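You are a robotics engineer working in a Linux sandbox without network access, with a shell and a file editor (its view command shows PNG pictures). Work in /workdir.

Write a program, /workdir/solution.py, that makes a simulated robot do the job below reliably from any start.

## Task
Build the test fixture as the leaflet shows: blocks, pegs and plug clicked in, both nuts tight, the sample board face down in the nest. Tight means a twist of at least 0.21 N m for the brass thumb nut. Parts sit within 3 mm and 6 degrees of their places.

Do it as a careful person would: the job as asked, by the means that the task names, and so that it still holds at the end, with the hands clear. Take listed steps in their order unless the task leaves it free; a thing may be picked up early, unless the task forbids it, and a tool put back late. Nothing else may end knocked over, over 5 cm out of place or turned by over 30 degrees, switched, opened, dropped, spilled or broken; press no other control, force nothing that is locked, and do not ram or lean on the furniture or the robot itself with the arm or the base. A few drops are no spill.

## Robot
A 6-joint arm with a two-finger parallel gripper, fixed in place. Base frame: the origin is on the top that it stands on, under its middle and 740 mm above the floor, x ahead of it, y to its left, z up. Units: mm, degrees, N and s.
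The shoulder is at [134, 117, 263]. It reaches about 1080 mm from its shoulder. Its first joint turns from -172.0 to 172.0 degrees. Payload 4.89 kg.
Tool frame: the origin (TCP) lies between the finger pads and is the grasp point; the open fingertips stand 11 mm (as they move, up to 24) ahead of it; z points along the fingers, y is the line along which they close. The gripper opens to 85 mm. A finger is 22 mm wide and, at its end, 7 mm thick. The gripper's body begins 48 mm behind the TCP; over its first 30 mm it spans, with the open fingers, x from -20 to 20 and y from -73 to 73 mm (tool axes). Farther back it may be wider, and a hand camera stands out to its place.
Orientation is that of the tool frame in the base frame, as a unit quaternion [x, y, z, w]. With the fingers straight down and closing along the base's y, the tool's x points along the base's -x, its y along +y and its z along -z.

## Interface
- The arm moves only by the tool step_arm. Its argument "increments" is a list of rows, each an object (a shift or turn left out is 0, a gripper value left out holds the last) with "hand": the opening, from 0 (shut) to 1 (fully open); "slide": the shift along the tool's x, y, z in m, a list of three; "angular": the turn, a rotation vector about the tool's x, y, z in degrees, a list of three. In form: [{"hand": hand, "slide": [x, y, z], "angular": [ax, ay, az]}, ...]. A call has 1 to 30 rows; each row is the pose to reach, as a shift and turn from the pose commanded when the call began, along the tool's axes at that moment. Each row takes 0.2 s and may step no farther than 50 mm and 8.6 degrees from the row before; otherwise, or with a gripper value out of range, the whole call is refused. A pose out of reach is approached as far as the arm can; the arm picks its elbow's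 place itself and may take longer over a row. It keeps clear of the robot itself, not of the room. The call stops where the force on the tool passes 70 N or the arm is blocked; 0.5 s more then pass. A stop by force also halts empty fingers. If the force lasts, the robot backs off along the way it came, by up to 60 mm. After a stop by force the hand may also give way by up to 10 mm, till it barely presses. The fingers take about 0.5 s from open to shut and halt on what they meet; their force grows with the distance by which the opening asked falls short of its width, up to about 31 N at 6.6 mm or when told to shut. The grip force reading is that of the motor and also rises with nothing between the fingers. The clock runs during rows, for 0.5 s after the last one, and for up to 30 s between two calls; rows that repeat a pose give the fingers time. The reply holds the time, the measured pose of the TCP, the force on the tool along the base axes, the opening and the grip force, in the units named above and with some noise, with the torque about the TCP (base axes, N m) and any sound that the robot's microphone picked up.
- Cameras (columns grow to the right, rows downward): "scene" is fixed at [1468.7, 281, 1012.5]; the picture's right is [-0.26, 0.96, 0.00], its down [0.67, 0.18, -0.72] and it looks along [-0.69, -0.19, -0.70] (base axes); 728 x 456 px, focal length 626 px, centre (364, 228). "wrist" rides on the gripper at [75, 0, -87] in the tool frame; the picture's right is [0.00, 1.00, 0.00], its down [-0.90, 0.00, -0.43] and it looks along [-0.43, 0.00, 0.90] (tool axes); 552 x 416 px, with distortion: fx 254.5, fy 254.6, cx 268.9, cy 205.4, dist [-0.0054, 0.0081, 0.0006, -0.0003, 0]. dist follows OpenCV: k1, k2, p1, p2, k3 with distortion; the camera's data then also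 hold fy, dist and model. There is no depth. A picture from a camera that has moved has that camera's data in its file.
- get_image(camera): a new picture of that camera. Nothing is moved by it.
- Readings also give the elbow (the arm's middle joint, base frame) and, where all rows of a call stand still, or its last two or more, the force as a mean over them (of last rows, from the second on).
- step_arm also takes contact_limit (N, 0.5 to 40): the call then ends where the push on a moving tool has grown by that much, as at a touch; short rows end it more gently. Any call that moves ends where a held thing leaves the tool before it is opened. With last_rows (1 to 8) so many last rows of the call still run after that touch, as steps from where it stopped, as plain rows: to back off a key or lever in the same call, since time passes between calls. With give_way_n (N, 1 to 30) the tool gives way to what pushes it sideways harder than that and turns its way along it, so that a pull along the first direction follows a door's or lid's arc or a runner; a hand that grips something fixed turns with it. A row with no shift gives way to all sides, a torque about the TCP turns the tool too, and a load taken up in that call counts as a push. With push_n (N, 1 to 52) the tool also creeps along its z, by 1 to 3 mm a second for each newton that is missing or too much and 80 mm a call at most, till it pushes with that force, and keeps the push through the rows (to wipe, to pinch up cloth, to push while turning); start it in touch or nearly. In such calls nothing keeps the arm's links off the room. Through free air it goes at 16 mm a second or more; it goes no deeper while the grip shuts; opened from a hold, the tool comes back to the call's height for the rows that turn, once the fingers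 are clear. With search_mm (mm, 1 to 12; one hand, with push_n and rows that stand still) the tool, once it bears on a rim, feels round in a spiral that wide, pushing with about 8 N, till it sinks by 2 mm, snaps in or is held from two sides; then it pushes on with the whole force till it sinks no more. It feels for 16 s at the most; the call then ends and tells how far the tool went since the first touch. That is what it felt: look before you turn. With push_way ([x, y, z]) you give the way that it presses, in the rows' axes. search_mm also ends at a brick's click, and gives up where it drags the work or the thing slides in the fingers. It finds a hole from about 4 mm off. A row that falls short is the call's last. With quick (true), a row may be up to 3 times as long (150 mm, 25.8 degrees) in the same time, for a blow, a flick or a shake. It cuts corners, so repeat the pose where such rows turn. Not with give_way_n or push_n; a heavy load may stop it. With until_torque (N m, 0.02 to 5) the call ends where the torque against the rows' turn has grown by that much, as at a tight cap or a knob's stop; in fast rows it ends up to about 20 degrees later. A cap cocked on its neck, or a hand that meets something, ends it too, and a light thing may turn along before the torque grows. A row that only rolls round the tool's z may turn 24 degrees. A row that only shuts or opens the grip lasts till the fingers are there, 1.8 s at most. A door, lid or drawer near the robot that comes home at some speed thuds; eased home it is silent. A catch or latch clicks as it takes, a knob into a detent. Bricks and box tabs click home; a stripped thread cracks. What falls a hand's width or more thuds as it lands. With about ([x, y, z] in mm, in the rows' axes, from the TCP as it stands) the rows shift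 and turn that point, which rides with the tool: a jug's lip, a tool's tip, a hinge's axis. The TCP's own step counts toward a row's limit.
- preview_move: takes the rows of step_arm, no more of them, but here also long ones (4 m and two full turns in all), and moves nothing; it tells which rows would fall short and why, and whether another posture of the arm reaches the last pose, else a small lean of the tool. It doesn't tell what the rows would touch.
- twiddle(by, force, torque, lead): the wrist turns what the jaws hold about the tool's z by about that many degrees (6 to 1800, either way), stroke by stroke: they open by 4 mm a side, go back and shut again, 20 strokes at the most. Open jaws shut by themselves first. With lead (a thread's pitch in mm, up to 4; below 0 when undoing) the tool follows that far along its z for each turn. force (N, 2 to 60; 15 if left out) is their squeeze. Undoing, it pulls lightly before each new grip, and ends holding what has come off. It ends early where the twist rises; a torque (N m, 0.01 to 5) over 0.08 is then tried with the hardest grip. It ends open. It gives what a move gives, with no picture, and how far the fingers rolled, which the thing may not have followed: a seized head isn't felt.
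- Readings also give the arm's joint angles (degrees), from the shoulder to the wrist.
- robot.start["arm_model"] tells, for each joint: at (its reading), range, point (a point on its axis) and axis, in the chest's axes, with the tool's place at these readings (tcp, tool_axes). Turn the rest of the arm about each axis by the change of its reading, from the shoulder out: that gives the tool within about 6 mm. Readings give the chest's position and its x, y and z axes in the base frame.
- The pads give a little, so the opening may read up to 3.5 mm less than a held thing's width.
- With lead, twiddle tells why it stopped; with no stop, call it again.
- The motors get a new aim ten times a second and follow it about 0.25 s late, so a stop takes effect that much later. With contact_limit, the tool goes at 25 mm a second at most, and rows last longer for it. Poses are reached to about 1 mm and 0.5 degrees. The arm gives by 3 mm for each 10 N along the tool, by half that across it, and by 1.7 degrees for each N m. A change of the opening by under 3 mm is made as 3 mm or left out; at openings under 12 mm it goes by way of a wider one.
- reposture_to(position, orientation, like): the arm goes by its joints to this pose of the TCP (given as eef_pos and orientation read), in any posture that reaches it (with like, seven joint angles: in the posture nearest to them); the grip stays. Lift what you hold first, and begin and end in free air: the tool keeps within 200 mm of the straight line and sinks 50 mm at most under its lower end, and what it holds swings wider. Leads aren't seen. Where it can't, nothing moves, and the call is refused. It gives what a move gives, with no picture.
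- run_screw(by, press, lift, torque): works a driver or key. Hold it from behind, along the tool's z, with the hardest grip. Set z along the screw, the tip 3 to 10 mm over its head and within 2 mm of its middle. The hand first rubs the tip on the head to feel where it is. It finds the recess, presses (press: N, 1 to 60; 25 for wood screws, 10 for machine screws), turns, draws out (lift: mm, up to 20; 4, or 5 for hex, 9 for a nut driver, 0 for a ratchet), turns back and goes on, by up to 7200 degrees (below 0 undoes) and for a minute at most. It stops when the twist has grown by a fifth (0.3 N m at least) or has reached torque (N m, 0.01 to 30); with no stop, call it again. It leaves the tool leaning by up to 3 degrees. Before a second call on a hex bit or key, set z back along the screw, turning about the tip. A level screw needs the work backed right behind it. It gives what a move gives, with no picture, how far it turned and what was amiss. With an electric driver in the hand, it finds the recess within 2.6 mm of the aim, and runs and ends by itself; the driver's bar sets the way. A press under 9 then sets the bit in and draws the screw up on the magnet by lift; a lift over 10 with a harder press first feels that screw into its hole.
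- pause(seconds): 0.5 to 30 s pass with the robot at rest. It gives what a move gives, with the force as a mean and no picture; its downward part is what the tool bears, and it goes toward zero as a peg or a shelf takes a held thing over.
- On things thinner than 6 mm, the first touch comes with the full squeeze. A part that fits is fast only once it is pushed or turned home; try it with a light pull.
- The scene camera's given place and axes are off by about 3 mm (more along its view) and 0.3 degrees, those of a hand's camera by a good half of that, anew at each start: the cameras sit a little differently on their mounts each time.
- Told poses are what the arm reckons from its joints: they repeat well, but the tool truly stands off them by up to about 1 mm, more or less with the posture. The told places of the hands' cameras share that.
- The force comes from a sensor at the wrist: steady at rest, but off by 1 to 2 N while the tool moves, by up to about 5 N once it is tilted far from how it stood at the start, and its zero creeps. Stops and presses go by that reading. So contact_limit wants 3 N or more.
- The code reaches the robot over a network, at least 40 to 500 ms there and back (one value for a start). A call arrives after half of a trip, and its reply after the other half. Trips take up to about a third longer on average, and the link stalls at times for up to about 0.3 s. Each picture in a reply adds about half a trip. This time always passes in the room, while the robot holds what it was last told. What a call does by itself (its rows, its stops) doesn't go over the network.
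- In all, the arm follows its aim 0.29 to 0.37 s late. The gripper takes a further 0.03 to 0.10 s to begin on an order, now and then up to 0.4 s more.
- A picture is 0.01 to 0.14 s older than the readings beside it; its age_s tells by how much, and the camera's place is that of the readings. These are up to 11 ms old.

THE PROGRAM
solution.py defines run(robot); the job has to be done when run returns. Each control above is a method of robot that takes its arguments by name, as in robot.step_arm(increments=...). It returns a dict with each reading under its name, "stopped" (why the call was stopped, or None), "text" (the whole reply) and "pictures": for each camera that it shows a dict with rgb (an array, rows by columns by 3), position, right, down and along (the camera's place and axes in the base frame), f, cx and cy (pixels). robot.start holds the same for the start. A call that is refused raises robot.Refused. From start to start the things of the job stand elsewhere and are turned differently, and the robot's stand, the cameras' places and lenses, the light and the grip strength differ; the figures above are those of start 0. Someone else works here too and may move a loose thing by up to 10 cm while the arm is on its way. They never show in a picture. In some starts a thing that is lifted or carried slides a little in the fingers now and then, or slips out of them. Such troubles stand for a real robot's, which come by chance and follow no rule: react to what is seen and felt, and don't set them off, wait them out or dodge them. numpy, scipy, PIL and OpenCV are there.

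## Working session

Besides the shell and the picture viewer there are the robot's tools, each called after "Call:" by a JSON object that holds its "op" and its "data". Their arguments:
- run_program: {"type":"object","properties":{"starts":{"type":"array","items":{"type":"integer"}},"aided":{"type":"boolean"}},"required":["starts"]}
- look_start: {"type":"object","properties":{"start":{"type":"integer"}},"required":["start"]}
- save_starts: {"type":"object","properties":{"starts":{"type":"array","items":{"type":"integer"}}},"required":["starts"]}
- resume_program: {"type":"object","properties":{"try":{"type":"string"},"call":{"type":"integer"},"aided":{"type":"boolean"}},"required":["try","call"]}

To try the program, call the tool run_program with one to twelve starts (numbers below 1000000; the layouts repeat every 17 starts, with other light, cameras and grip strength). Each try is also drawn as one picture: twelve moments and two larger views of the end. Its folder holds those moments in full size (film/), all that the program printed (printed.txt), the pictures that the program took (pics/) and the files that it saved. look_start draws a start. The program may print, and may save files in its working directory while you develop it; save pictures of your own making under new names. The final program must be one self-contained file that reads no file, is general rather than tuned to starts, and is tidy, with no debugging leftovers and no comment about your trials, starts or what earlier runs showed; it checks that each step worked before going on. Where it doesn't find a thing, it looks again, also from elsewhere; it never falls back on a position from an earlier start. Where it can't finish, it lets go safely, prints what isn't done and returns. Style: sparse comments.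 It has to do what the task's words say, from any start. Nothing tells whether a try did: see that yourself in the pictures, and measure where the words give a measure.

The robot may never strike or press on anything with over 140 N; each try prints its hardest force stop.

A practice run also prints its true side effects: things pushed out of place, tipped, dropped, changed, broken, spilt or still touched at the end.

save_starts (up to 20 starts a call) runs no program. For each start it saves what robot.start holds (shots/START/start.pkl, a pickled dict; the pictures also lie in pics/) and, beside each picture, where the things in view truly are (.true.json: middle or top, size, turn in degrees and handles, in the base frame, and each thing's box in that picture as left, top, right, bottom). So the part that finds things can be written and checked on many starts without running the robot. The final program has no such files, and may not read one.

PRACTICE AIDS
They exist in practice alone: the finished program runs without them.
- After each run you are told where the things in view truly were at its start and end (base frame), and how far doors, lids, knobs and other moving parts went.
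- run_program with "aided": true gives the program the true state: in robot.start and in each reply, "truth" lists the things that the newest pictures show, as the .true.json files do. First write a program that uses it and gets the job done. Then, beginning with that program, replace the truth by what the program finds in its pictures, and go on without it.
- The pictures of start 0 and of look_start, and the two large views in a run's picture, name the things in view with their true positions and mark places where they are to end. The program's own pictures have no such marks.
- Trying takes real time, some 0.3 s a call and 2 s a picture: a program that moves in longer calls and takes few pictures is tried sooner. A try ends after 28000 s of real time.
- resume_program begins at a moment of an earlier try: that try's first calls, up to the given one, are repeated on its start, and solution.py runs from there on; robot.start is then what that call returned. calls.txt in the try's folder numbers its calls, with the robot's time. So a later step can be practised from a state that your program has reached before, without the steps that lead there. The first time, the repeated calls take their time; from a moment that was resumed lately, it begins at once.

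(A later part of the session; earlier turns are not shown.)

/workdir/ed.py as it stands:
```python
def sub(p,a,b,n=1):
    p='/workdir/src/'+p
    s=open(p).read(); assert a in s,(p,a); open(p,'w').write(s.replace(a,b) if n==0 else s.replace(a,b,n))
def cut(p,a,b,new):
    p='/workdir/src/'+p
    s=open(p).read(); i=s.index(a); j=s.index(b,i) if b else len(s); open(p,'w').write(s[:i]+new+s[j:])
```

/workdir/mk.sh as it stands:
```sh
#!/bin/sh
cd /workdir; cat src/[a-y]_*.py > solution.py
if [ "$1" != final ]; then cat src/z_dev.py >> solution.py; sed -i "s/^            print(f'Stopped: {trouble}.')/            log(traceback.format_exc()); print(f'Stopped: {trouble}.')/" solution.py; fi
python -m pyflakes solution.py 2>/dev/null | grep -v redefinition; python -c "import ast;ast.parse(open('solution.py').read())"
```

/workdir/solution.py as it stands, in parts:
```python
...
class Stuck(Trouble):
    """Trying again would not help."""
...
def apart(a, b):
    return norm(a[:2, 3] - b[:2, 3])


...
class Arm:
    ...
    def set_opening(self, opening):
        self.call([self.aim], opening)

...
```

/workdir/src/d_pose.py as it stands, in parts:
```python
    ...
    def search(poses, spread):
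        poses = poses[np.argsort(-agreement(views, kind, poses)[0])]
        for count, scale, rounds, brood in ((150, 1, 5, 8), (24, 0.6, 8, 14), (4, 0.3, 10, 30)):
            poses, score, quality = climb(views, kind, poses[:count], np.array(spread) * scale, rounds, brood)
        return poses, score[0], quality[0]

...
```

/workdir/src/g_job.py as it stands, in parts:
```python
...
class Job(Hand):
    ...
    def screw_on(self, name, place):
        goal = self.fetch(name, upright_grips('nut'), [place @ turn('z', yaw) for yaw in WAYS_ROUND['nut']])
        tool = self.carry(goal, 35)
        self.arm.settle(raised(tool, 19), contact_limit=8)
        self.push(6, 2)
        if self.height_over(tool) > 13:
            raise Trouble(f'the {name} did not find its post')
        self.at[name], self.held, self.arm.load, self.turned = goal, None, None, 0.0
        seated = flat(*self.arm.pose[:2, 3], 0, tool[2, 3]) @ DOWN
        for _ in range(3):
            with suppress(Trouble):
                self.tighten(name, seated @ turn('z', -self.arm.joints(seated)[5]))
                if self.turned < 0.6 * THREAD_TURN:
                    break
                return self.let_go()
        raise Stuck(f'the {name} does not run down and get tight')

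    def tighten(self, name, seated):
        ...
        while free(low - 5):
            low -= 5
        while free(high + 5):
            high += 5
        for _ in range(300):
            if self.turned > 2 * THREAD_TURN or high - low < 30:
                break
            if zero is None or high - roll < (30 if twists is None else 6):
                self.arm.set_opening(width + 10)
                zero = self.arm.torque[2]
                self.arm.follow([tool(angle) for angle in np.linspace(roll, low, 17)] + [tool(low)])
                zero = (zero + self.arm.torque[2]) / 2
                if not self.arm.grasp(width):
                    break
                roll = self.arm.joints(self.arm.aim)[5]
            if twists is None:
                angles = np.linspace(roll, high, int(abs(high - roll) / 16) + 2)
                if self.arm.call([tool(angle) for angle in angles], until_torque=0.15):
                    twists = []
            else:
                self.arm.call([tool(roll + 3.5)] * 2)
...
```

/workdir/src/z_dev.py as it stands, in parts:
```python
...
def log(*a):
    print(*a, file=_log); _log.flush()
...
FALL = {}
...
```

Call:
{"op": "run_program", "data": {"starts": [224,225,226,227,228,229,230,231,232,233,234,235]}}

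```text
start 224: the program ran to its end; ended at 921 s after 367 calls; force stops 0; side effects: none; picture: runs/042_start224/film.png
truly, at the start (base frame, mm): nest plate middle [621.0, 417.0, 16.0], turned 65.0 degrees; green spring middle [715.0, 164.0, 19.0], turned 61.0 degrees; green spring middle [734.0, 199.0, 19.0], turned 61.0 degrees; green spring middle [754.0, 234.0, 19.0], turned 61.0 degrees; green spring middle [773.0, 269.0, 19.0], turned 61.0 degrees; sample board middle [271.0, -117.0, 19.0], turned -23.0 degrees; red probe block middle [363.0, -210.0, 23.0], turned 46.0 degrees; yellow probe block middle [416.0, -156.0, 23.0], turned 46.0 degrees; blue probe block middle [310.0, -265.0, 23.0], turned 46.0 degrees; coil coupler middle [337.0, -238.0, 19.0], turned 46.0 degrees; brass thumb nut middle [840.0, 285.0, 21.0], turned 61.0 degrees; brass thumb nut middle [796.0, 310.0, 21.0], turned 61.0 degrees; white guide peg middle [758.0, 140.0, 18.0], turned 61.0 degrees; white guide peg middle [778.0, 175.0, 18.0], turned 61.0 degrees; white guide peg middle [797.0, 210.0, 18.0], turned 61.0 degrees; white guide peg middle [817.0, 244.0, 18.0], turned 61.0 degrees
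truly, at the end (base frame, mm): nest plate middle [452.0, 70.0, 72.0], turned 45.0 degrees; green spring middle [361.0, 50.0, 45.0], turned 37.0 degrees; green spring middle [474.0, 162.0, 45.0], turned 37.0 degrees; sample board middle [453.0, 70.0, 71.0], turned 135.0 degrees; brass thumb nut middle [431.0, -21.0, 73.0], turned 20.0 degrees; brass thumb nut middle [474.0, 163.0, 73.0], turned 20.0 degrees; white guide peg middle [406.0, 74.0, 71.0], turned 45.0 degrees; white guide peg middle [456.0, 24.0, 71.0], turned -135.0 degrees; white guide peg middle [460.0, 105.0, 71.0], turned 135.0 degrees; white guide peg middle [499.0, 66.0, 71.0], turned 135.0 degrees; coding plug middle [540.0, 158.0, 47.0], turned 45.0 degrees; leaflet middle [280.0, 320.0, 133.0], turned 45.0 degrees
The fixture is built.

start 225: the program ran to its end; ended at 945 s after 420 calls; force stops 0; side effects: none; picture: runs/042_start225/film.png
truly, at the start (base frame, mm): nest plate middle [668.0, 387.0, 16.0], turned 20.0 degrees; green spring middle [734.0, 172.0, 19.0], turned 46.0 degrees; green spring middle [761.0, 201.0, 19.0], turned 46.0 degrees; green spring middle [789.0, 230.0, 19.0], turned 46.0 degrees; green spring middle [817.0, 259.0, 19.0], turned 46.0 degrees; sample board middle [253.0, -132.0, 19.0], turned -77.0 degrees; red probe block middle [353.0, -232.0, 23.0], turned 34.0 degrees; yellow probe block middle [416.0, -190.0, 23.0], turned 34.0 degrees; blue probe block middle [290.0, -275.0, 23.0], turned 34.0 degrees; coil coupler middle [322.0, -254.0, 19.0], turned 34.0 degrees; brass thumb nut middle [885.0, 258.0, 21.0], turned 46.0 degrees; brass thumb nut middle [849.0, 292.0, 21.0], turned 46.0 degrees; white guide peg middle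 [770.0, 137.0, 18.0], turned 46.0 degrees; white guide peg middle [798.0, 166.0, 18.0], turned 46.0 degrees; white guide peg middle [825.0, 195.0, 18.0], turned 46.0 degrees; white guide peg middle [853.0, 224.0, 18.0], turned 46.0 degrees
truly, at the end (base frame, mm): nest plate middle [452.0, 70.0, 72.0], turned 45.0 degrees; green spring middle [361.0, 49.0, 45.0], turned 45.0 degrees; green spring middle [544.0, 91.0, 45.0], turned 44.0 degrees; green spring middle [474.0, 162.0, 45.0], turned 47.0 degrees; sample board middle [453.0, 70.0, 71.0], turned 135.0 degrees; brass thumb nut middle [431.0, -21.0, 73.0], turned 52.0 degrees; brass thumb nut middle [474.0, 163.0, 73.0], turned 22.0 degrees; white guide peg middle [406.0, 74.0, 71.0], turned -45.0 degrees; white guide peg middle [456.0, 24.0, 71.0], turned -135.0 degrees; white guide peg middle [460.0, 104.0, 71.0], turned 136.0 degrees; white guide peg middle [499.0, 66.0, 71.0], turned -45.0 degrees; coding plug middle [540.0, 158.0, 47.0], turned 45.0 degrees; leaflet middle [262.0, 268.0, 133.0], turned 63.0 degrees
The fixture is built.

start 226: the program ran to its end; ended at 1111 s after 384 calls; force stops 0; side effects: none; picture: runs/042_start226/film.png
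truly, at the start (base frame, mm): nest plate middle [654.0, 379.0, 16.0], turned 73.0 degrees; green spring middle [662.0, 114.0, 19.0], turned 43.0 degrees; green spring middle [691.0, 141.0, 19.0], turned 43.0 degrees; green spring middle [720.0, 169.0, 19.0], turned 43.0 degrees; green spring middle [749.0, 196.0, 19.0], turned 43.0 degrees; sample board middle [227.0, -99.0, 19.0], turned -40.0 degrees; red probe block middle [437.0, -157.0, 23.0], turned 39.0 degrees; yellow probe block middle [496.0, -109.0, 23.0], turned 39.0 degrees; blue probe block middle [378.0, -205.0, 23.0], turned 39.0 degrees; coil coupler middle [407.0, -181.0, 19.0], turned 39.0 degrees; brass thumb nut middle [818.0, 191.0, 21.0], turned 43.0 degrees; brass thumb nut middle [784.0, 228.0, 21.0], turned 43.0 degrees; white guide peg middle [696.0, 77.0, 18.0], turned 43.0 degrees; white guide peg middle [725.0, 105.0, 18.0], turned 43.0 degrees; white guide peg middle [754.0, 132.0, 18.0], turned 43.0 degrees; white guide peg middle [783.0, 159.0, 18.0], turned 43.0 degrees
truly, at the end (base frame, mm): nest plate middle [452.0, 70.0, 72.0], turned 45.0 degrees; green spring middle [431.0, -21.0, 45.0], turned 45.0 degrees; green spring middle [361.0, 49.0, 45.0], turned 45.0 degrees; green spring middle [545.0, 92.0, 45.0], turned 45.0 degrees; green spring middle [474.0, 162.0, 45.0], turned 45.0 degrees; sample board middle [451.0, 70.0, 71.0], turned 135.0 degrees; brass thumb nut middle [431.0, -21.0, 73.0], turned 22.0 degrees; brass thumb nut middle [474.0, 163.0, 73.0], turned 54.0 degrees; white guide peg middle [406.0, 74.0, 71.0], turned 45.0 degrees; white guide peg middle [456.0, 23.0, 71.0], turned -135.0 degrees; white guide peg middle [460.0, 104.0, 71.0], turned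 135.0 degrees; white guide peg middle [499.0, 66.0, 71.0], turned 135.0 degrees; coding plug middle [540.0, 159.0, 47.0], turned 45.0 degrees; leaflet middle [252.0, 260.0, 133.0], turned 65.0 degrees
The fixture is built.

start 227: the program ran to its end; ended at 970 s after 439 calls; force stops 0; side effects: none; picture: runs/042_start227/film.png
truly, at the start (base frame, mm): nest plate middle [681.0, 356.0, 16.0], turned 49.0 degrees; green spring middle [717.0, 222.0, 19.0], turned 46.0 degrees; green spring middle [745.0, 251.0, 19.0], turned 46.0 degrees; green spring middle [772.0, 280.0, 19.0], turned 46.0 degrees; green spring middle [800.0, 309.0, 19.0], turned 46.0 degrees; sample board middle [293.0, -42.0, 19.0], turned -57.0 degrees; red probe block middle [401.0, -138.0, 23.0], turned 34.0 degrees; yellow probe block middle [464.0, -96.0, 23.0], turned 34.0 degrees; blue probe block middle [339.0, -181.0, 23.0], turned 34.0 degrees; coil coupler middle [370.0, -159.0, 19.0], turned 34.0 degrees; brass thumb nut middle [868.0, 308.0, 21.0], turned 46.0 degrees; brass thumb nut middle [832.0, 343.0, 21.0], turned 46.0 degrees; white guide peg middle [753.0, 187.0, 18.0], turned 46.0 degrees; white guide peg middle [781.0, 216.0, 18.0], turned 46.0 degrees; white guide peg middle [808.0, 245.0, 18.0], turned 46.0 degrees; white guide peg middle [836.0, 274.0, 18.0], turned 46.0 degrees
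truly, at the end (base frame, mm): nest plate middle [453.0, 70.0, 72.0], turned 45.0 degrees; green spring middle [360.0, 50.0, 45.0], turned 45.0 degrees; green spring middle [545.0, 92.0, 45.0], turned 45.0 degrees; green spring middle [474.0, 163.0, 45.0], turned 45.0 degrees; sample board middle [453.0, 70.0, 71.0], turned 135.0 degrees; brass thumb nut middle [431.0, -21.0, 73.0], turned 20.0 degrees; brass thumb nut middle [474.0, 163.0, 73.0], turned 21.0 degrees; white guide peg middle [406.0, 74.0, 71.0], turned -45.0 degrees; white guide peg middle [457.0, 24.0, 71.0], turned -135.0 degrees; white guide peg middle [461.0, 105.0, 71.0], turned 45.0 degrees; white guide peg middle [499.0, 66.0, 71.0], turned -45.0 degrees; coding plug middle [540.0, 158.0, 47.0], turned 45.0 degrees; leaflet middle [282.0, 242.0, 133.0], turned 55.0 degrees
The fixture is built.

start 228: the program ran to its end; ended at 963 s after 413 calls; force stops 0; side effects: none; picture: runs/042_start228/film.png
truly, at the start (base frame, mm): nest plate middle [605.0, 309.0, 16.0], turned 24.0 degrees; green spring middle [701.0, 197.0, 19.0], turned 43.0 degrees; green spring middle [730.0, 224.0, 19.0], turned 43.0 degrees; green spring middle [759.0, 252.0, 19.0], turned 43.0 degrees; green spring middle [789.0, 279.0, 19.0], turned 43.0 degrees; sample board middle [288.0, -7.0, 19.0], turned -54.0 degrees; red probe block middle [370.0, -177.0, 23.0], turned 46.0 degrees; yellow probe block middle [424.0, -123.0, 23.0], turned 46.0 degrees; blue probe block middle [317.0, -231.0, 23.0], turned 46.0 degrees; coil coupler middle [344.0, -204.0, 19.0], turned 46.0 degrees; brass thumb nut middle [857.0, 275.0, 21.0], turned 43.0 degrees; brass thumb nut middle [823.0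, 311.0, 21.0], turned 43.0 degrees; white guide peg middle [735.0, 161.0, 18.0], turned 43.0 degrees; white guide peg middle [764.0, 188.0, 18.0], turned 43.0 degrees; white guide peg middle [794.0, 215.0, 18.0], turned 43.0 degrees; white guide peg middle [823.0, 243.0, 18.0], turned 43.0 degrees
truly, at the end (base frame, mm): nest plate middle [453.0, 70.0, 72.0], turned 45.0 degrees; green spring middle [431.0, -22.0, 45.0], turned 45.0 degrees; green spring middle [361.0, 49.0, 45.0], turned 46.0 degrees; green spring middle [545.0, 91.0, 45.0], turned 45.0 degrees; green spring middle [474.0, 162.0, 45.0], turned 45.0 degrees; sample board middle [453.0, 70.0, 71.0], turned 135.0 degrees; yellow probe block middle [444.0, 62.0, 43.0], turned 46.0 degrees; brass thumb nut middle [431.0, -21.0, 73.0], turned 20.0 degrees; brass thumb nut middle [474.0, 163.0, 73.0], turned 21.0 degrees; white guide peg middle [406.0, 74.0, 71.0], turned -45.0 degrees; white guide peg middle [457.0, 24.0, 71.0], turned -135.0 degrees; white guide peg middle [461.0, 104.0, 71.0], turned 135.0 degrees; white guide peg middle [499.0, 66.0, 71.0], turned -45.0 degrees; coding plug middle [540.0, 158.0, 47.0], turned 45.0 degrees; leaflet middle [303.0, 287.0, 133.0], turned 45.0 degrees
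The fixture is built.

start 229: the program ran to its end; ended at 911 s after 355 calls; force stops 0; side effects: none; picture: runs/042_start229/film.png
truly, at the start (base frame, mm): nest plate middle [259.0, -206.0, 16.0], turned 99.0 degrees; green spring middle [425.0, -308.0, 19.0], turned 94.0 degrees; green spring middle [423.0, -268.0, 19.0], turned 94.0 degrees; green spring middle [420.0, -229.0, 19.0], turned 94.0 degrees; green spring middle [417.0, -189.0, 19.0], turned 94.0 degrees; sample board middle [157.0, -648.0, 19.0], turned -7.0 degrees; red probe block middle [367.0, -779.0, 23.0], turned 90.0 degrees; yellow probe block middle [367.0, -703.0, 23.0], turned 90.0 degrees; blue probe block middle [367.0, -855.0, 23.0], turned 90.0 degrees; coil coupler middle [367.0, -817.0, 19.0], turned 90.0 degrees; brass thumb nut middle [463.0, -138.0, 21.0], turned 94.0 degrees; brass thumb nut middle [414.0, -142.0, 21.0], turned 94.0 degrees; white guide peg middle [475.0, -305.0, 18.0], turned 94.0 degrees; white guide peg middle [473.0, -265.0, 18.0], turned 94.0 degrees; white guide peg middle [470.0, -225.0, 18.0], turned 94.0 degrees; white guide peg middle [467.0, -185.0, 18.0], turned 94.0 degrees
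truly, at the end (base frame, mm): nest plate middle [320.0, -481.0, 72.0], turned 90.0 degrees; green spring middle [370.0, -400.0, 45.0], turned 88.0 degrees; sample board middle [320.0, -481.0, 71.0], turned 180.0 degrees; brass thumb nut middle [370.0, -560.0, 73.0], turned 60.0 degrees; brass thumb nut middle [270.0, -400.0, 73.0], turned 65.0 degrees; white guide peg middle [284.0, -511.0, 71.0], turned 0.0 degrees; white guide peg middle [356.0, -511.0, 71.0], turned -90.0 degrees; white guide peg middle [302.0, -451.0, 71.0], turned 0.0 degrees; white guide peg middle [356.0, -451.0, 71.0], turned 0.0 degrees; coding plug middle [320.0, -356.0, 47.0], turned 90.0 degrees; sample rest middle [157.0, -648.0, 7.0], turned 83.0 degrees; leaflet middle [4.0, -494.0, 133.0], turned 88.0 degrees; spring holder middle [444.0, -222.0, 7.0], turned 94.0 degrees; probe block holder middle [367.0, -779.0, 7.0], turned 90.0 degrees
The fixture is built.

start 230: the program ran to its end; ended at 1210 s after 419 calls; force stops 0; side effects: none; picture: runs/042_start230/film.png
truly, at the start (base frame, mm): nest plate middle [622.0, 386.0, 16.0], turned 30.0 degrees; green spring middle [673.0, 225.0, 19.0], turned 40.0 degrees; green spring middle [703.0, 251.0, 19.0], turned 40.0 degrees; green spring middle [734.0, 276.0, 19.0], turned 40.0 degrees; green spring middle [765.0, 302.0, 19.0], turned 40.0 degrees; sample board middle [274.0, -43.0, 19.0], turned -21.0 degrees; red probe block middle [300.0, -223.0, 23.0], turned 66.0 degrees; yellow probe block middle [331.0, -154.0, 23.0], turned 66.0 degrees; blue probe block middle [269.0, -293.0, 23.0], turned 66.0 degrees; coil coupler middle [285.0, -258.0, 19.0], turned 66.0 degrees; brass thumb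 nut middle [833.0, 293.0, 21.0], turned 40.0 degrees; brass thumb nut middle [801.0, 332.0, 21.0], turned 40.0 degrees; white guide peg middle [705.0, 187.0, 18.0], turned 40.0 degrees; white guide peg middle [735.0, 212.0, 18.0], turned 40.0 degrees; white guide peg middle [766.0, 238.0, 18.0], turned 40.0 degrees; white guide peg middle [797.0, 263.0, 18.0], turned 40.0 degrees
truly, at the end (base frame, mm): nest plate middle [452.0, 70.0, 72.0], turned 45.0 degrees; green spring middle [360.0, 50.0, 45.0], turned 45.0 degrees; green spring middle [474.0, 163.0, 45.0], turned 45.0 degrees; sample board middle [451.0, 70.0, 71.0], turned 135.0 degrees; brass thumb nut middle [431.0, -21.0, 73.0], turned 21.0 degrees; brass thumb nut middle [474.0, 163.0, 73.0], turned 17.0 degrees; white guide peg middle [406.0, 74.0, 71.0], turned 135.0 degrees; white guide peg middle [457.0, 24.0, 71.0], turned -134.0 degrees; white guide peg middle [460.0, 105.0, 71.0], turned 45.0 degrees; white guide peg middle [499.0, 67.0, 71.0], turned -45.0 degrees; coding plug middle [540.0, 158.0, 47.0], turned 45.0 degrees; leaflet middle [277.0, 241.0, 133.0], turned 55.0 degrees
The fixture is built.

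start 231: the program ran to its end; ended at 918 s after 381 calls; force stops 0; side effects: none; picture: runs/042_start231/film.png
truly, at the start (base frame, mm): nest plate middle [625.0, 326.0, 16.0], turned 36.0 degrees; green spring middle [731.0, 171.0, 19.0], turned 46.0 degrees; green spring middle [759.0, 199.0, 19.0], turned 46.0 degrees; green spring middle [787.0, 228.0, 19.0], turned 46.0 degrees; green spring middle [815.0, 257.0, 19.0], turned 46.0 degrees; sample board middle [208.0, -147.0, 19.0], turned -58.0 degrees; red probe block middle [337.0, -210.0, 23.0], turned 63.0 degrees; yellow probe block middle [372.0, -142.0, 23.0], turned 63.0 degrees; blue probe block middle [302.0, -277.0, 23.0], turned 63.0 degrees; coil coupler middle [320.0, -243.0, 19.0], turned 63.0 degrees; brass thumb nut middle [883.0, 255.0, 21.0], turned 46.0 degrees; brass thumb nut middle [847.0, 290.0, 21.0], turned 46.0 degrees; white guide peg middle [767.0, 136.0, 18.0], turned 46.0 degrees; white guide peg middle [795.0, 164.0, 18.0], turned 46.0 degrees; white guide peg middle [822.0, 193.0, 18.0], turned 46.0 degrees; white guide peg middle [850.0, 222.0, 18.0], turned 46.0 degrees
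truly, at the end (base frame, mm): nest plate middle [452.0, 70.0, 72.0], turned 45.0 degrees; green spring middle [360.0, 50.0, 45.0], turned 45.0 degrees; green spring middle [544.0, 92.0, 45.0], turned 45.0 degrees; green spring middle [474.0, 163.0, 45.0], turned 45.0 degrees; sample board middle [452.0, 69.0, 71.0], turned 135.0 degrees; yellow probe block middle [444.0, 62.0, 43.0], turned 45.0 degrees; brass thumb nut middle [431.0, -21.0, 73.0], turned -91.0 degrees; brass thumb nut middle [474.0, 163.0, 73.0], turned 18.0 degrees; white guide peg middle [406.0, 75.0, 71.0], turned 45.0 degrees; white guide peg middle [456.0, 24.0, 71.0], turned -135.0 degrees; white guide peg middle [460.0, 105.0, 71.0], turned 135.0 degrees; white guide peg middle [499.0, 66.0, 71.0], turned 135.0 degrees; coding plug middle [540.0, 158.0, 47.0], turned 45.0 degrees; leaflet middle [310.0, 333.0, 133.0], turned 44.0 degrees
The fixture is built.

start 232: the program ran to its end; ended at 865 s after 360 calls; force stops 0; side effects: none; picture: runs/042_start232/film.png
truly, at the start (base frame, mm): nest plate middle [306.0, -174.0, 16.0], turned 97.0 degrees; green spring middle [436.0, -335.0, 19.0], turned 92.0 degrees; green spring middle [435.0, -295.0, 19.0], turned 92.0 degrees; green spring middle [433.0, -255.0, 19.0], turned 92.0 degrees; green spring middle [432.0, -215.0, 19.0], turned 92.0 degrees; sample board middle [240.0, -713.0, 19.0], turned 10.0 degrees; red probe block middle [367.0, -775.0, 23.0], turned 99.0 degrees; yellow probe block middle [355.0, -700.0, 23.0], turned 99.0 degrees; blue probe block middle [379.0, -850.0, 23.0], turned 99.0 degrees; coil coupler middle [373.0, -812.0, 19.0], turned 99.0 degrees; brass thumb nut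 middle [481.0, -166.0, 21.0], turned 92.0 degrees; brass thumb nut middle [431.0, -168.0, 21.0], turned 92.0 degrees; white guide peg middle [486.0, -333.0, 18.0], turned 92.0 degrees; white guide peg middle [485.0, -293.0, 18.0], turned 92.0 degrees; white guide peg middle [483.0, -253.0, 18.0], turned 92.0 degrees; white guide peg middle [482.0, -213.0, 18.0], turned 92.0 degrees
truly, at the end (base frame, mm): nest plate middle [320.0, -481.0, 72.0], turned 90.0 degrees; green spring middle [371.0, -400.0, 45.0], turned 60.0 degrees; sample board middle [320.0, -481.0, 71.0], turned 180.0 degrees; brass thumb nut middle [370.0, -560.0, 73.0], turned 65.0 degrees; brass thumb nut middle [270.0, -400.0, 73.0], turned 65.0 degrees; white guide peg middle [284.0, -511.0, 71.0], turned 0.0 degrees; white guide peg middle [356.0, -511.0, 71.0], turned -90.0 degrees; white guide peg middle [301.0, -451.0, 71.0], turned -180.0 degrees; white guide peg middle [356.0, -451.0, 71.0], turned 0.0 degrees; coding plug middle [320.0, -356.0, 47.0], turned 90.0 degrees; leaflet middle [61.0, -604.0, 133.0], turned 98.0 degrees; sample rest middle [240.0, -713.0, 7.0], turned 100.0 degrees; spring holder middle [458.0, -249.0, 7.0], turned 92.0 degrees; probe block holder middle [367.0, -775.0, 7.0], turned 99.0 degrees
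The fixture is built.

start 233: the program ran to its end; ended at 856 s after 352 calls; force stops 0; side effects: none; picture: runs/042_start233/film.png
truly, at the start (base frame, mm): nest plate middle [651.0, 398.0, 16.0], turned 50.0 degrees; green spring middle [711.0, 247.0, 19.0], turned 27.0 degrees; green spring middle [746.0, 265.0, 19.0], turned 27.0 degrees; green spring middle [782.0, 283.0, 19.0], turned 27.0 degrees; green spring middle [818.0, 301.0, 19.0], turned 27.0 degrees; sample board middle [271.0, -79.0, 19.0], turned -61.0 degrees; red probe block middle [393.0, -177.0, 23.0], turned 64.0 degrees; yellow probe block middle [427.0, -109.0, 23.0], turned 64.0 degrees; blue probe block middle [359.0, -245.0, 23.0], turned 64.0 degrees; coil coupler middle [376.0, -211.0, 19.0], turned 64.0 degrees; brass thumb nut middle [882.0, 277.0, 21.0], turned 27.0 degrees; brass thumb nut middle [860.0, 322.0, 21.0], turned 27.0 degrees; white guide peg middle [733.0, 202.0, 18.0], turned 27.0 degrees; white guide peg middle [769.0, 220.0, 18.0], turned 27.0 degrees; white guide peg middle [805.0, 238.0, 18.0], turned 27.0 degrees; white guide peg middle [840.0, 256.0, 18.0], turned 27.0 degrees
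truly, at the end (base frame, mm): nest plate middle [452.0, 71.0, 72.0], turned 45.0 degrees; green spring middle [361.0, 49.0, 45.0], turned 36.0 degrees; green spring middle [544.0, 92.0, 45.0], turned 54.0 degrees; green spring middle [474.0, 163.0, 45.0], turned 53.0 degrees; sample board middle [453.0, 70.0, 71.0], turned 135.0 degrees; brass thumb nut middle [431.0, -21.0, 73.0], turned 21.0 degrees; brass thumb nut middle [474.0, 163.0, 73.0], turned 21.0 degrees; white guide peg middle [406.0, 75.0, 71.0], turned -46.0 degrees; white guide peg middle [456.0, 24.0, 71.0], turned 135.0 degrees; white guide peg middle [461.0, 105.0, 71.0], turned 135.0 degrees; white guide peg middle [499.0, 66.0, 71.0], turned 135.0 degrees; coding plug middle [540.0, 158.0, 47.0], turned 45.0 degrees; leaflet middle [311.0, 249.0, 133.0], turned 55.0 degrees
The fixture is built.

start 234: the program ran to its end; ended at 1028 s after 410 calls; force stops 0; side effects: none; picture: runs/042_start234/film.png
truly, at the start (base frame, mm): nest plate middle [674.0, 328.0, 16.0], turned 30.0 degrees; green spring middle [703.0, 166.0, 19.0], turned 47.0 degrees; green spring middle [730.0, 195.0, 19.0], turned 47.0 degrees; green spring middle [758.0, 224.0, 19.0], turned 47.0 degrees; green spring middle [785.0, 254.0, 19.0], turned 47.0 degrees; sample board middle [323.0, -110.0, 19.0], turned -83.0 degrees; red probe block middle [357.0, -249.0, 23.0], turned 40.0 degrees; yellow probe block middle [416.0, -200.0, 23.0], turned 40.0 degrees; blue probe block middle [299.0, -298.0, 23.0], turned 40.0 degrees; coil coupler middle [328.0, -273.0, 19.0], turned 40.0 degrees; brass thumb nut middle [854.0, 254.0, 21.0], turned 47.0 degrees; brass thumb nut middle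 [817.0, 288.0, 21.0], turned 47.0 degrees; white guide peg middle [740.0, 132.0, 18.0], turned 47.0 degrees; white guide peg middle [767.0, 161.0, 18.0], turned 47.0 degrees; white guide peg middle [794.0, 190.0, 18.0], turned 47.0 degrees; white guide peg middle [822.0, 219.0, 18.0], turned 47.0 degrees
truly, at the end (base frame, mm): nest plate middle [453.0, 71.0, 72.0], turned 45.0 degrees; green spring middle [361.0, 49.0, 45.0], turned 45.0 degrees; green spring middle [474.0, 162.0, 45.0], turned -30.0 degrees; sample board middle [453.0, 70.0, 71.0], turned 135.0 degrees; brass thumb nut middle [431.0, -21.0, 73.0], turned 4.0 degrees; brass thumb nut middle [474.0, 163.0, 73.0], turned 16.0 degrees; white guide peg middle [406.0, 75.0, 71.0], turned -45.0 degrees; white guide peg middle [457.0, 24.0, 71.0], turned -135.0 degrees; white guide peg middle [461.0, 105.0, 71.0], turned -45.0 degrees; white guide peg middle [499.0, 67.0, 71.0], turned 45.0 degrees; coding plug middle [540.0, 158.0, 47.0], turned 46.0 degrees; leaflet middle [312.0, 210.0, 133.0], turned 48.0 degrees
The fixture is built.

start 235: the program ran to its end; ended at 969 s after 368 calls; force stops 0; side effects: none; picture: runs/042_start235/film.png
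truly, at the start (base frame, mm): nest plate middle [632.0, 394.0, 16.0], turned 60.0 degrees; green spring middle [650.0, 205.0, 19.0], turned 25.0 degrees; green spring middle [686.0, 222.0, 19.0], turned 25.0 degrees; green spring middle [723.0, 239.0, 19.0], turned 25.0 degrees; green spring middle [759.0, 256.0, 19.0], turned 25.0 degrees; sample board middle [251.0, -43.0, 19.0], turned -39.0 degrees; red probe block middle [331.0, -139.0, 23.0], turned 38.0 degrees; yellow probe block middle [391.0, -92.0, 23.0], turned 38.0 degrees; blue probe block middle [271.0, -186.0, 23.0], turned 38.0 degrees; coil coupler middle [301.0, -163.0, 19.0], turned 38.0 degrees; brass thumb nut middle [823.0, 231.0, 21.0], turned 25.0 degrees; brass thumb nut middle [801.0, 276.0, 21.0], turned 25.0 degrees; white guide peg middle [671.0, 160.0, 18.0], turned 25.0 degrees; white guide peg middle [707.0, 177.0, 18.0], turned 25.0 degrees; white guide peg middle [744.0, 194.0, 18.0], turned 25.0 degrees; white guide peg middle [780.0, 211.0, 18.0], turned 25.0 degrees
truly, at the end (base frame, mm): nest plate middle [452.0, 71.0, 72.0], turned 45.0 degrees; green spring middle [432.0, -21.0, 45.0], turned -4.0 degrees; green spring middle [361.0, 50.0, 45.0], turned 45.0 degrees; green spring middle [474.0, 163.0, 45.0], turned 30.0 degrees; sample board middle [452.0, 71.0, 71.0], turned 136.0 degrees; brass thumb nut middle [431.0, -21.0, 73.0], turned 22.0 degrees; brass thumb nut middle [474.0, 163.0, 73.0], turned 19.0 degrees; white guide peg middle [405.0, 75.0, 71.0], turned -135.0 degrees; white guide peg middle [456.0, 24.0, 71.0], turned -135.0 degrees; white guide peg middle [460.0, 105.0, 71.0], turned 136.0 degrees; white guide peg middle [499.0, 66.0, 71.0],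 turned -45.0 degrees; coding plug middle [540.0, 158.0, 47.0], turned 45.0 degrees; leaflet middle [294.0, 269.0, 133.0], turned 51.0 degrees
The fixture is built.
```

```bash
cd /workdir; for s in 113 222 116 100; do echo == $s; grep "tighten\|FORCED nothing\|screw_on" runs/041_start$s/log.txt | python -c "
import sys,re
out=[]
for l in sys.stdin:
    if 'FORCED' in l: print(' '.join(out[-50:])); print(l.strip()); out=[]; continue
    m=re.search(r'F \[(.*?)\] tq \[(.*?)\]',l)
    if not m: continue
    tq=m.group(2).split(', ')[2]
    if 'push<' in l: print(l.strip()[:330])
    if 'grasp' in l: out.append('|G(%s)'%m.group(1).replace(' ',''))
    elif 'until_torque' in l: out.append('U'+tq)
    elif re.search(r'tighten<screw_on 2 ',l): out.append(tq)
"; done
```

```text
== 113
240 t641 order<push<screw_on 3 {'push_n': 6, 'search_mm': 2} [369.1, -559.1, 102.0] F [3.9, -5.1, -2.3] tq [-0.22, -0.15, 0.0] o 28.0 g 40.5 the tool went since the first touch: [-0.5, 0.6, 0.7]
|G(3.5,0.3,-0.9) U0.05 |G(4.6,-0.3,-1.1) U0.04 |G(5.1,-0.1,-1.0) U0.04 |G(4.6,-0.8,-0.2) U0.03 |G(4.2,0.3,-1.0) U0.05 |G(4.9,0.1,-1.4) U0.03 |G(5.4,-0.8,-0.9) U-0.14 0.2 0.26 0.31 0.35 0.4
FORCED nothing: turned 2224 twist 0.40
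287 t783 order<push<screw_on 3 {'push_n': 6, 'search_mm': 2} [270.0, -399.5, 100.1] F [-19.3, -2.1, 2.3] tq [-0.04, 0.11, 0.02] o 28.0 g 40.7 the tool went since the first touch: [0.1, 0.0, -1.5]
|G(-19.1,2.2,-0.7) U-0.02 0.04 0.06 0.03 0.04 0.05 0.02 0.03 0.03 0.02 0.04 0.06 0.02 0.04 0.02 0.03 0.04 0.04 0.05 0.04 0.03 0.04 U0.01 |G(-0.2,0.1,-1.1) U0.03 |G(-0.1,0.2,-0.8) U0.02 |G(0.1,0.5,-0.9) U0.05 |G(0.0,0.3,-0.3) U0.04 |G(1.3,0.0,-1.0) U0.04 |G(-0.2,0.5,-0.6) U-0.08 0.17 0.18 0.12 0.3 0.33 0.35 0.51
FORCED nothing: turned 2201 twist 0.51
== 222
226 t593 order<push<screw_on 3 {'push_n': 6, 'search_mm': 2} [370.7, -559.7, 101.0] F [8.8, -6.0, 4.4] tq [0.07, -0.05, 0.02] o 28.1 g 36.2 the tool went since the first touch: [-0.5, 0.5, -0.3]
0.04 0.06 0.03 0.02 0.05 0.04 0.02 0.03 0.03 0.04 0.01 0.02 0.04 |G(-9.7,-2.8,-0.5) U0.0 0.04 0.04 0.03 0.03 0.06 0.04 0.04 0.04 0.04 0.01 0.04 0.03 0.03 0.03 0.05 0.05 0.03 0.04 0.03 0.05 0.03 U0.04 |G(-2.1,-2.9,0.0) U0.03 |G(-3.1,2.0,-0.1) U0.03 |G(-0.2,-1.2,0.1) U0.02 |G(-1.8,-2.4,-0.1) U0.04 |G(-2.9,0.6,0.9) U-0.36 0.23 0.37 0.44
FORCED nothing: turned 2198 twist 0.44
315 t766 order<push<screw_on 3 {'push_n': 6, 'search_mm': 2} [270.3, -400.6, 101.6] F [-0.1, -1.0, 1.7] tq [0.09, 0.02, 0.02] o 28.1 g 36.2 the tool went since the first touch: [-0.5, 0.6, -6.7]; stopped in row 3: it sank and bears again, or is held from two sides; the commanded pose is now the measured one
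|G(0.6,-1.0,-0.7) U0.03 |G(-0.5,-0.7,-0.4) U0.04 |G(-0.9,-0.6,-0.5) U0.04 |G(-1.0,-1.0,-0.3) U0.03 |G(-0.4,-1.3,-0.4) U0.05 |G(-0.4,-0.9,0.6) U0.01 |G(0.5,-0.8,-0.3) U-0.09 0.15 0.16 0.09 0.09 0.13 0.24 0.23 0.3 0.36 0.38
FORCED nothing: turned 2205 twist 0.38
== 116
235 t572 order<push<screw_on 3 {'push_n': 6, 'search_mm': 2} [430.7, -20.6, 102.0] F [1.7, -0.4, 0.7] tq [0.0, -0.03, 0.01] o 27.9 g 36.7 the tool went since the first touch: [-0.1, -0.1, -0.1]; stopped in row 3: it sank and bears again, or is held from two sides; the commanded pose is now the measured one
|G(0.2,-1.1,0.3) U0.01 |G(-0.2,0.0,1.0) U0.02 |G(-0.2,-0.8,0.2) U0.04 |G(0.1,-0.6,3.3) U0.03 |G(-0.1,-0.1,0.6) U0.03 |G(0.4,-0.2,0.0) U0.02 |G(0.6,0.3,0.2) U-0.29 0.32 0.37 0.36 0.52
FORCED nothing: turned 2187 twist 0.52
282 t694 order<push<screw_on 3 {'push_n': 6, 'search_mm': 2} [473.5, 162.5, 101.5] F [-0.1, -0.8, 1.4] tq [0.08, 0.03, 0.0] o 27.9 g 36.5 the tool went since the first touch: [0.0, -0.7, -6.6]; stopped in row 3: it sank and bears again, or is held from two sides; the commanded pose is now the measured one
|G(0.4,0.3,-0.5) U0.01 |G(1.0,-1.1,0.5) U0.02 |G(0.2,-1.1,0.5) U0.04 |G(0.6,-0.1,0.4) U0.03 |G(0.8,-1.9,-0.3) U0.03 |G(0.4,0.1,-0.7) U0.02 |G(0.4,0.4,0.9) U-0.24 0.37 0.36 0.52
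FORCED nothing: turned 2184 twist 0.52
== 100
207 t483 order<push<screw_on 3 {'push_n': 6, 'search_mm': 2} [431.5, -21.1, 101.3] F [0.4, 0.0, 0.6] tq [-0.01, 0.1, 0.06] o 28.1 g 21.4 the tool went since the first touch: [0.1, 0.3, -0.3]; stopped in row 3: it sank and bears again, or is held from two sides; the commanded pose is now the measured one
U0.04 |G(-0.3,-1.2,0.4) U0.04 |G(0.0,-0.7,0.4) U0.03 |G(-0.1,-0.2,0.6) U0.04 |G(0.2,-0.3,-0.1) U0.03 |G(-0.5,-0.3,0.3) U0.04 |G(0.4,-0.2,-0.2) U-0.15 0.24 0.22 0.21 0.21 0.19 0.13 0.08 0.0 0.22 0.27 0.19 0.2 0.18 0.12 0.14 0.06 0.04 0.18 0.28 0.24 0.23 0.21 0.17 0.13 0.08 0.06 0.24 0.3 0.24 0.21 0.16 0.15 0.12 0.08 0.1 0.27 0.2
FORCED nothing: turned 2304 twist 0.20
287 t642 order<push<screw_on 3 {'push_n': 6, 'search_mm': 2} [473.0, 162.4, 101.1] F [-0.1, 0.0, 1.1] tq [-0.02, 0.03, -0.05] o 27.3 g 20.1 the tool went since the first touch: [-0.7, -0.3, -0.4]; stopped in row 3: it sank and bears again, or is held from two sides; the commanded pose is now the measured one
U0.05 |G(-0.4,-0.3,0.6) U0.04 |G(0.3,-0.1,0.5) U0.06 |G(0.3,0.3,0.4) U0.04 |G(0.3,1.3,0.6) U0.02 |G(0.0,-0.5,0.5) U0.04 |G(0.1,-0.1,-0.3) U-0.14 0.17 0.2 0.26 0.24 0.27 0.17 0.16 0.17 0.12 0.09 0.14 0.25 0.28 0.25 0.23 0.2 0.16 0.12 0.04 0.15 0.23 0.26 0.2 0.2 0.21 0.09 0.08 0.03 0.16 0.31 0.29 0.22 0.21 0.17 0.06 0.1 0.02
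FORCED nothing: turned 2313 twist 0.02
```

View /workdir/runs/042_start231/film.png

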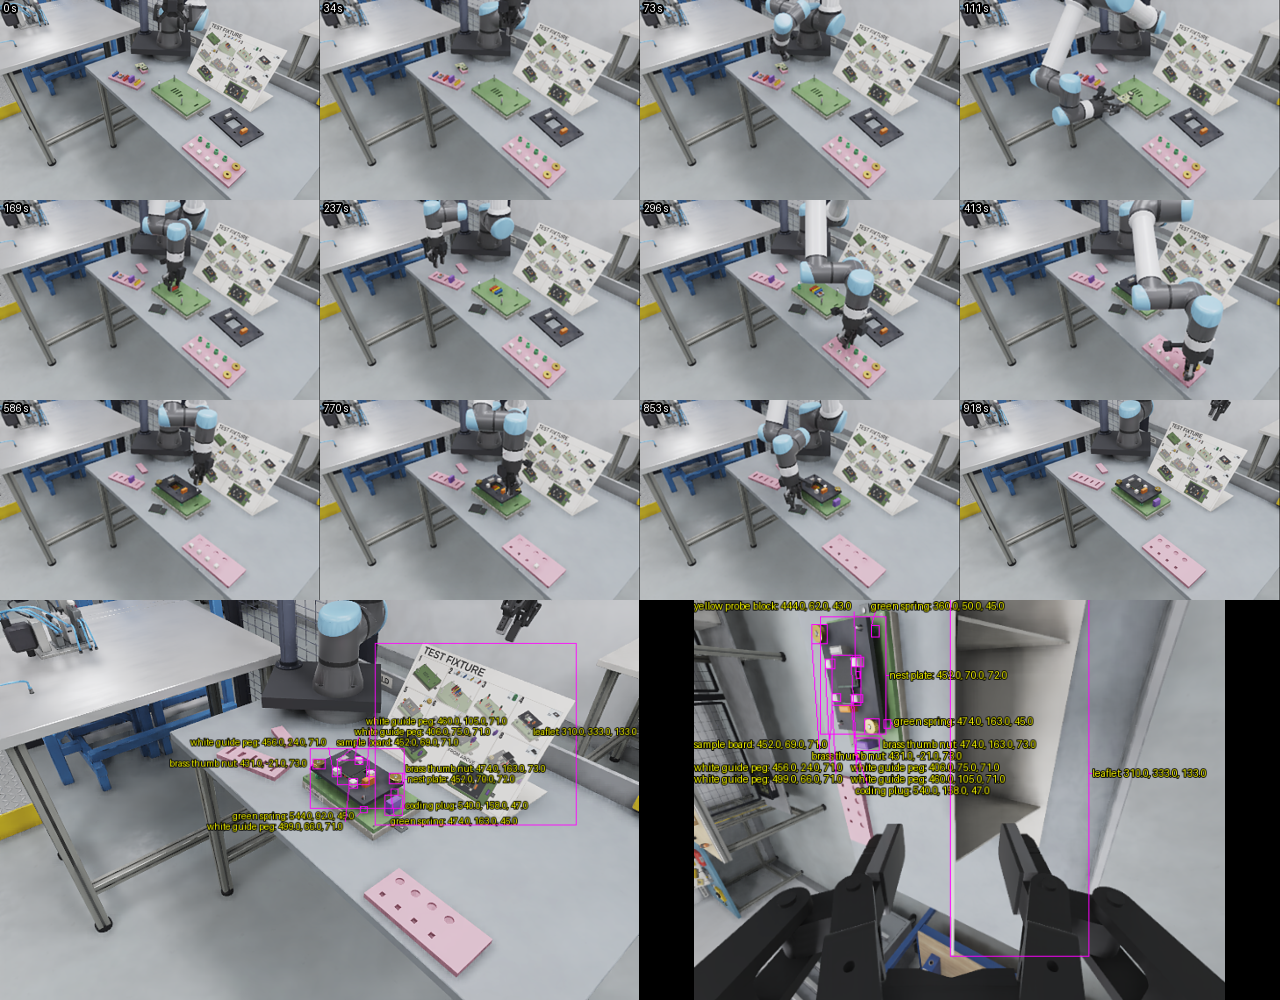

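```bash
cd /workdir; cat > /tmp/e1.py <<'EOF'
from ed import *
sub('g_job.py', """                self.arm.set_opening(width + 10)
                zero = self.arm.torque[2]
""", """                self.arm.set_opening(width + 10)
                zero = self.arm.torque[2]
                if apart(self.arm.aim, self.arm.pose) > 1:
                    self.arm.aim = self.arm.pose
""")
sub('g_job.py', """        raise Stuck(f'the {name} does not run down and get tight')
""", """        raise (Stuck if self.turned > 360 else Lost)(f'the {name} does not run down and get tight')
""")
EOF
python /tmp/e1.py; ./mk.sh; echo "FALL = {'peg': 0.2, 'spring': 0.2, 'nut': 0.25, 'red': .2, 'yellow': .2, 'blue': .2, 'coupler': .2, 'plug': .25, 'board': 0.2}" >> solution.py
cat > sm.sh <<'EOF'
#!/bin/sh
for d in runs/$1_*; do echo "== $d $(tail -2 $d/printed.txt | tr '\n' ' ')"; grep -h "FORCED FALL\|TROUBLE\|POSE" $d/log.txt | grep -v "'forced'\|no place to look" | sed 's/FORCED //; s/TROUBLE //; s/ err \[.*\] true/ true/; s/<thread_on//; s/ [0-9]*s$//' | cut -c1-${2:-90} | tr '\n' '|'; echo; done
EOF
chmod +x sm.sh
```

```text
(no output)
```

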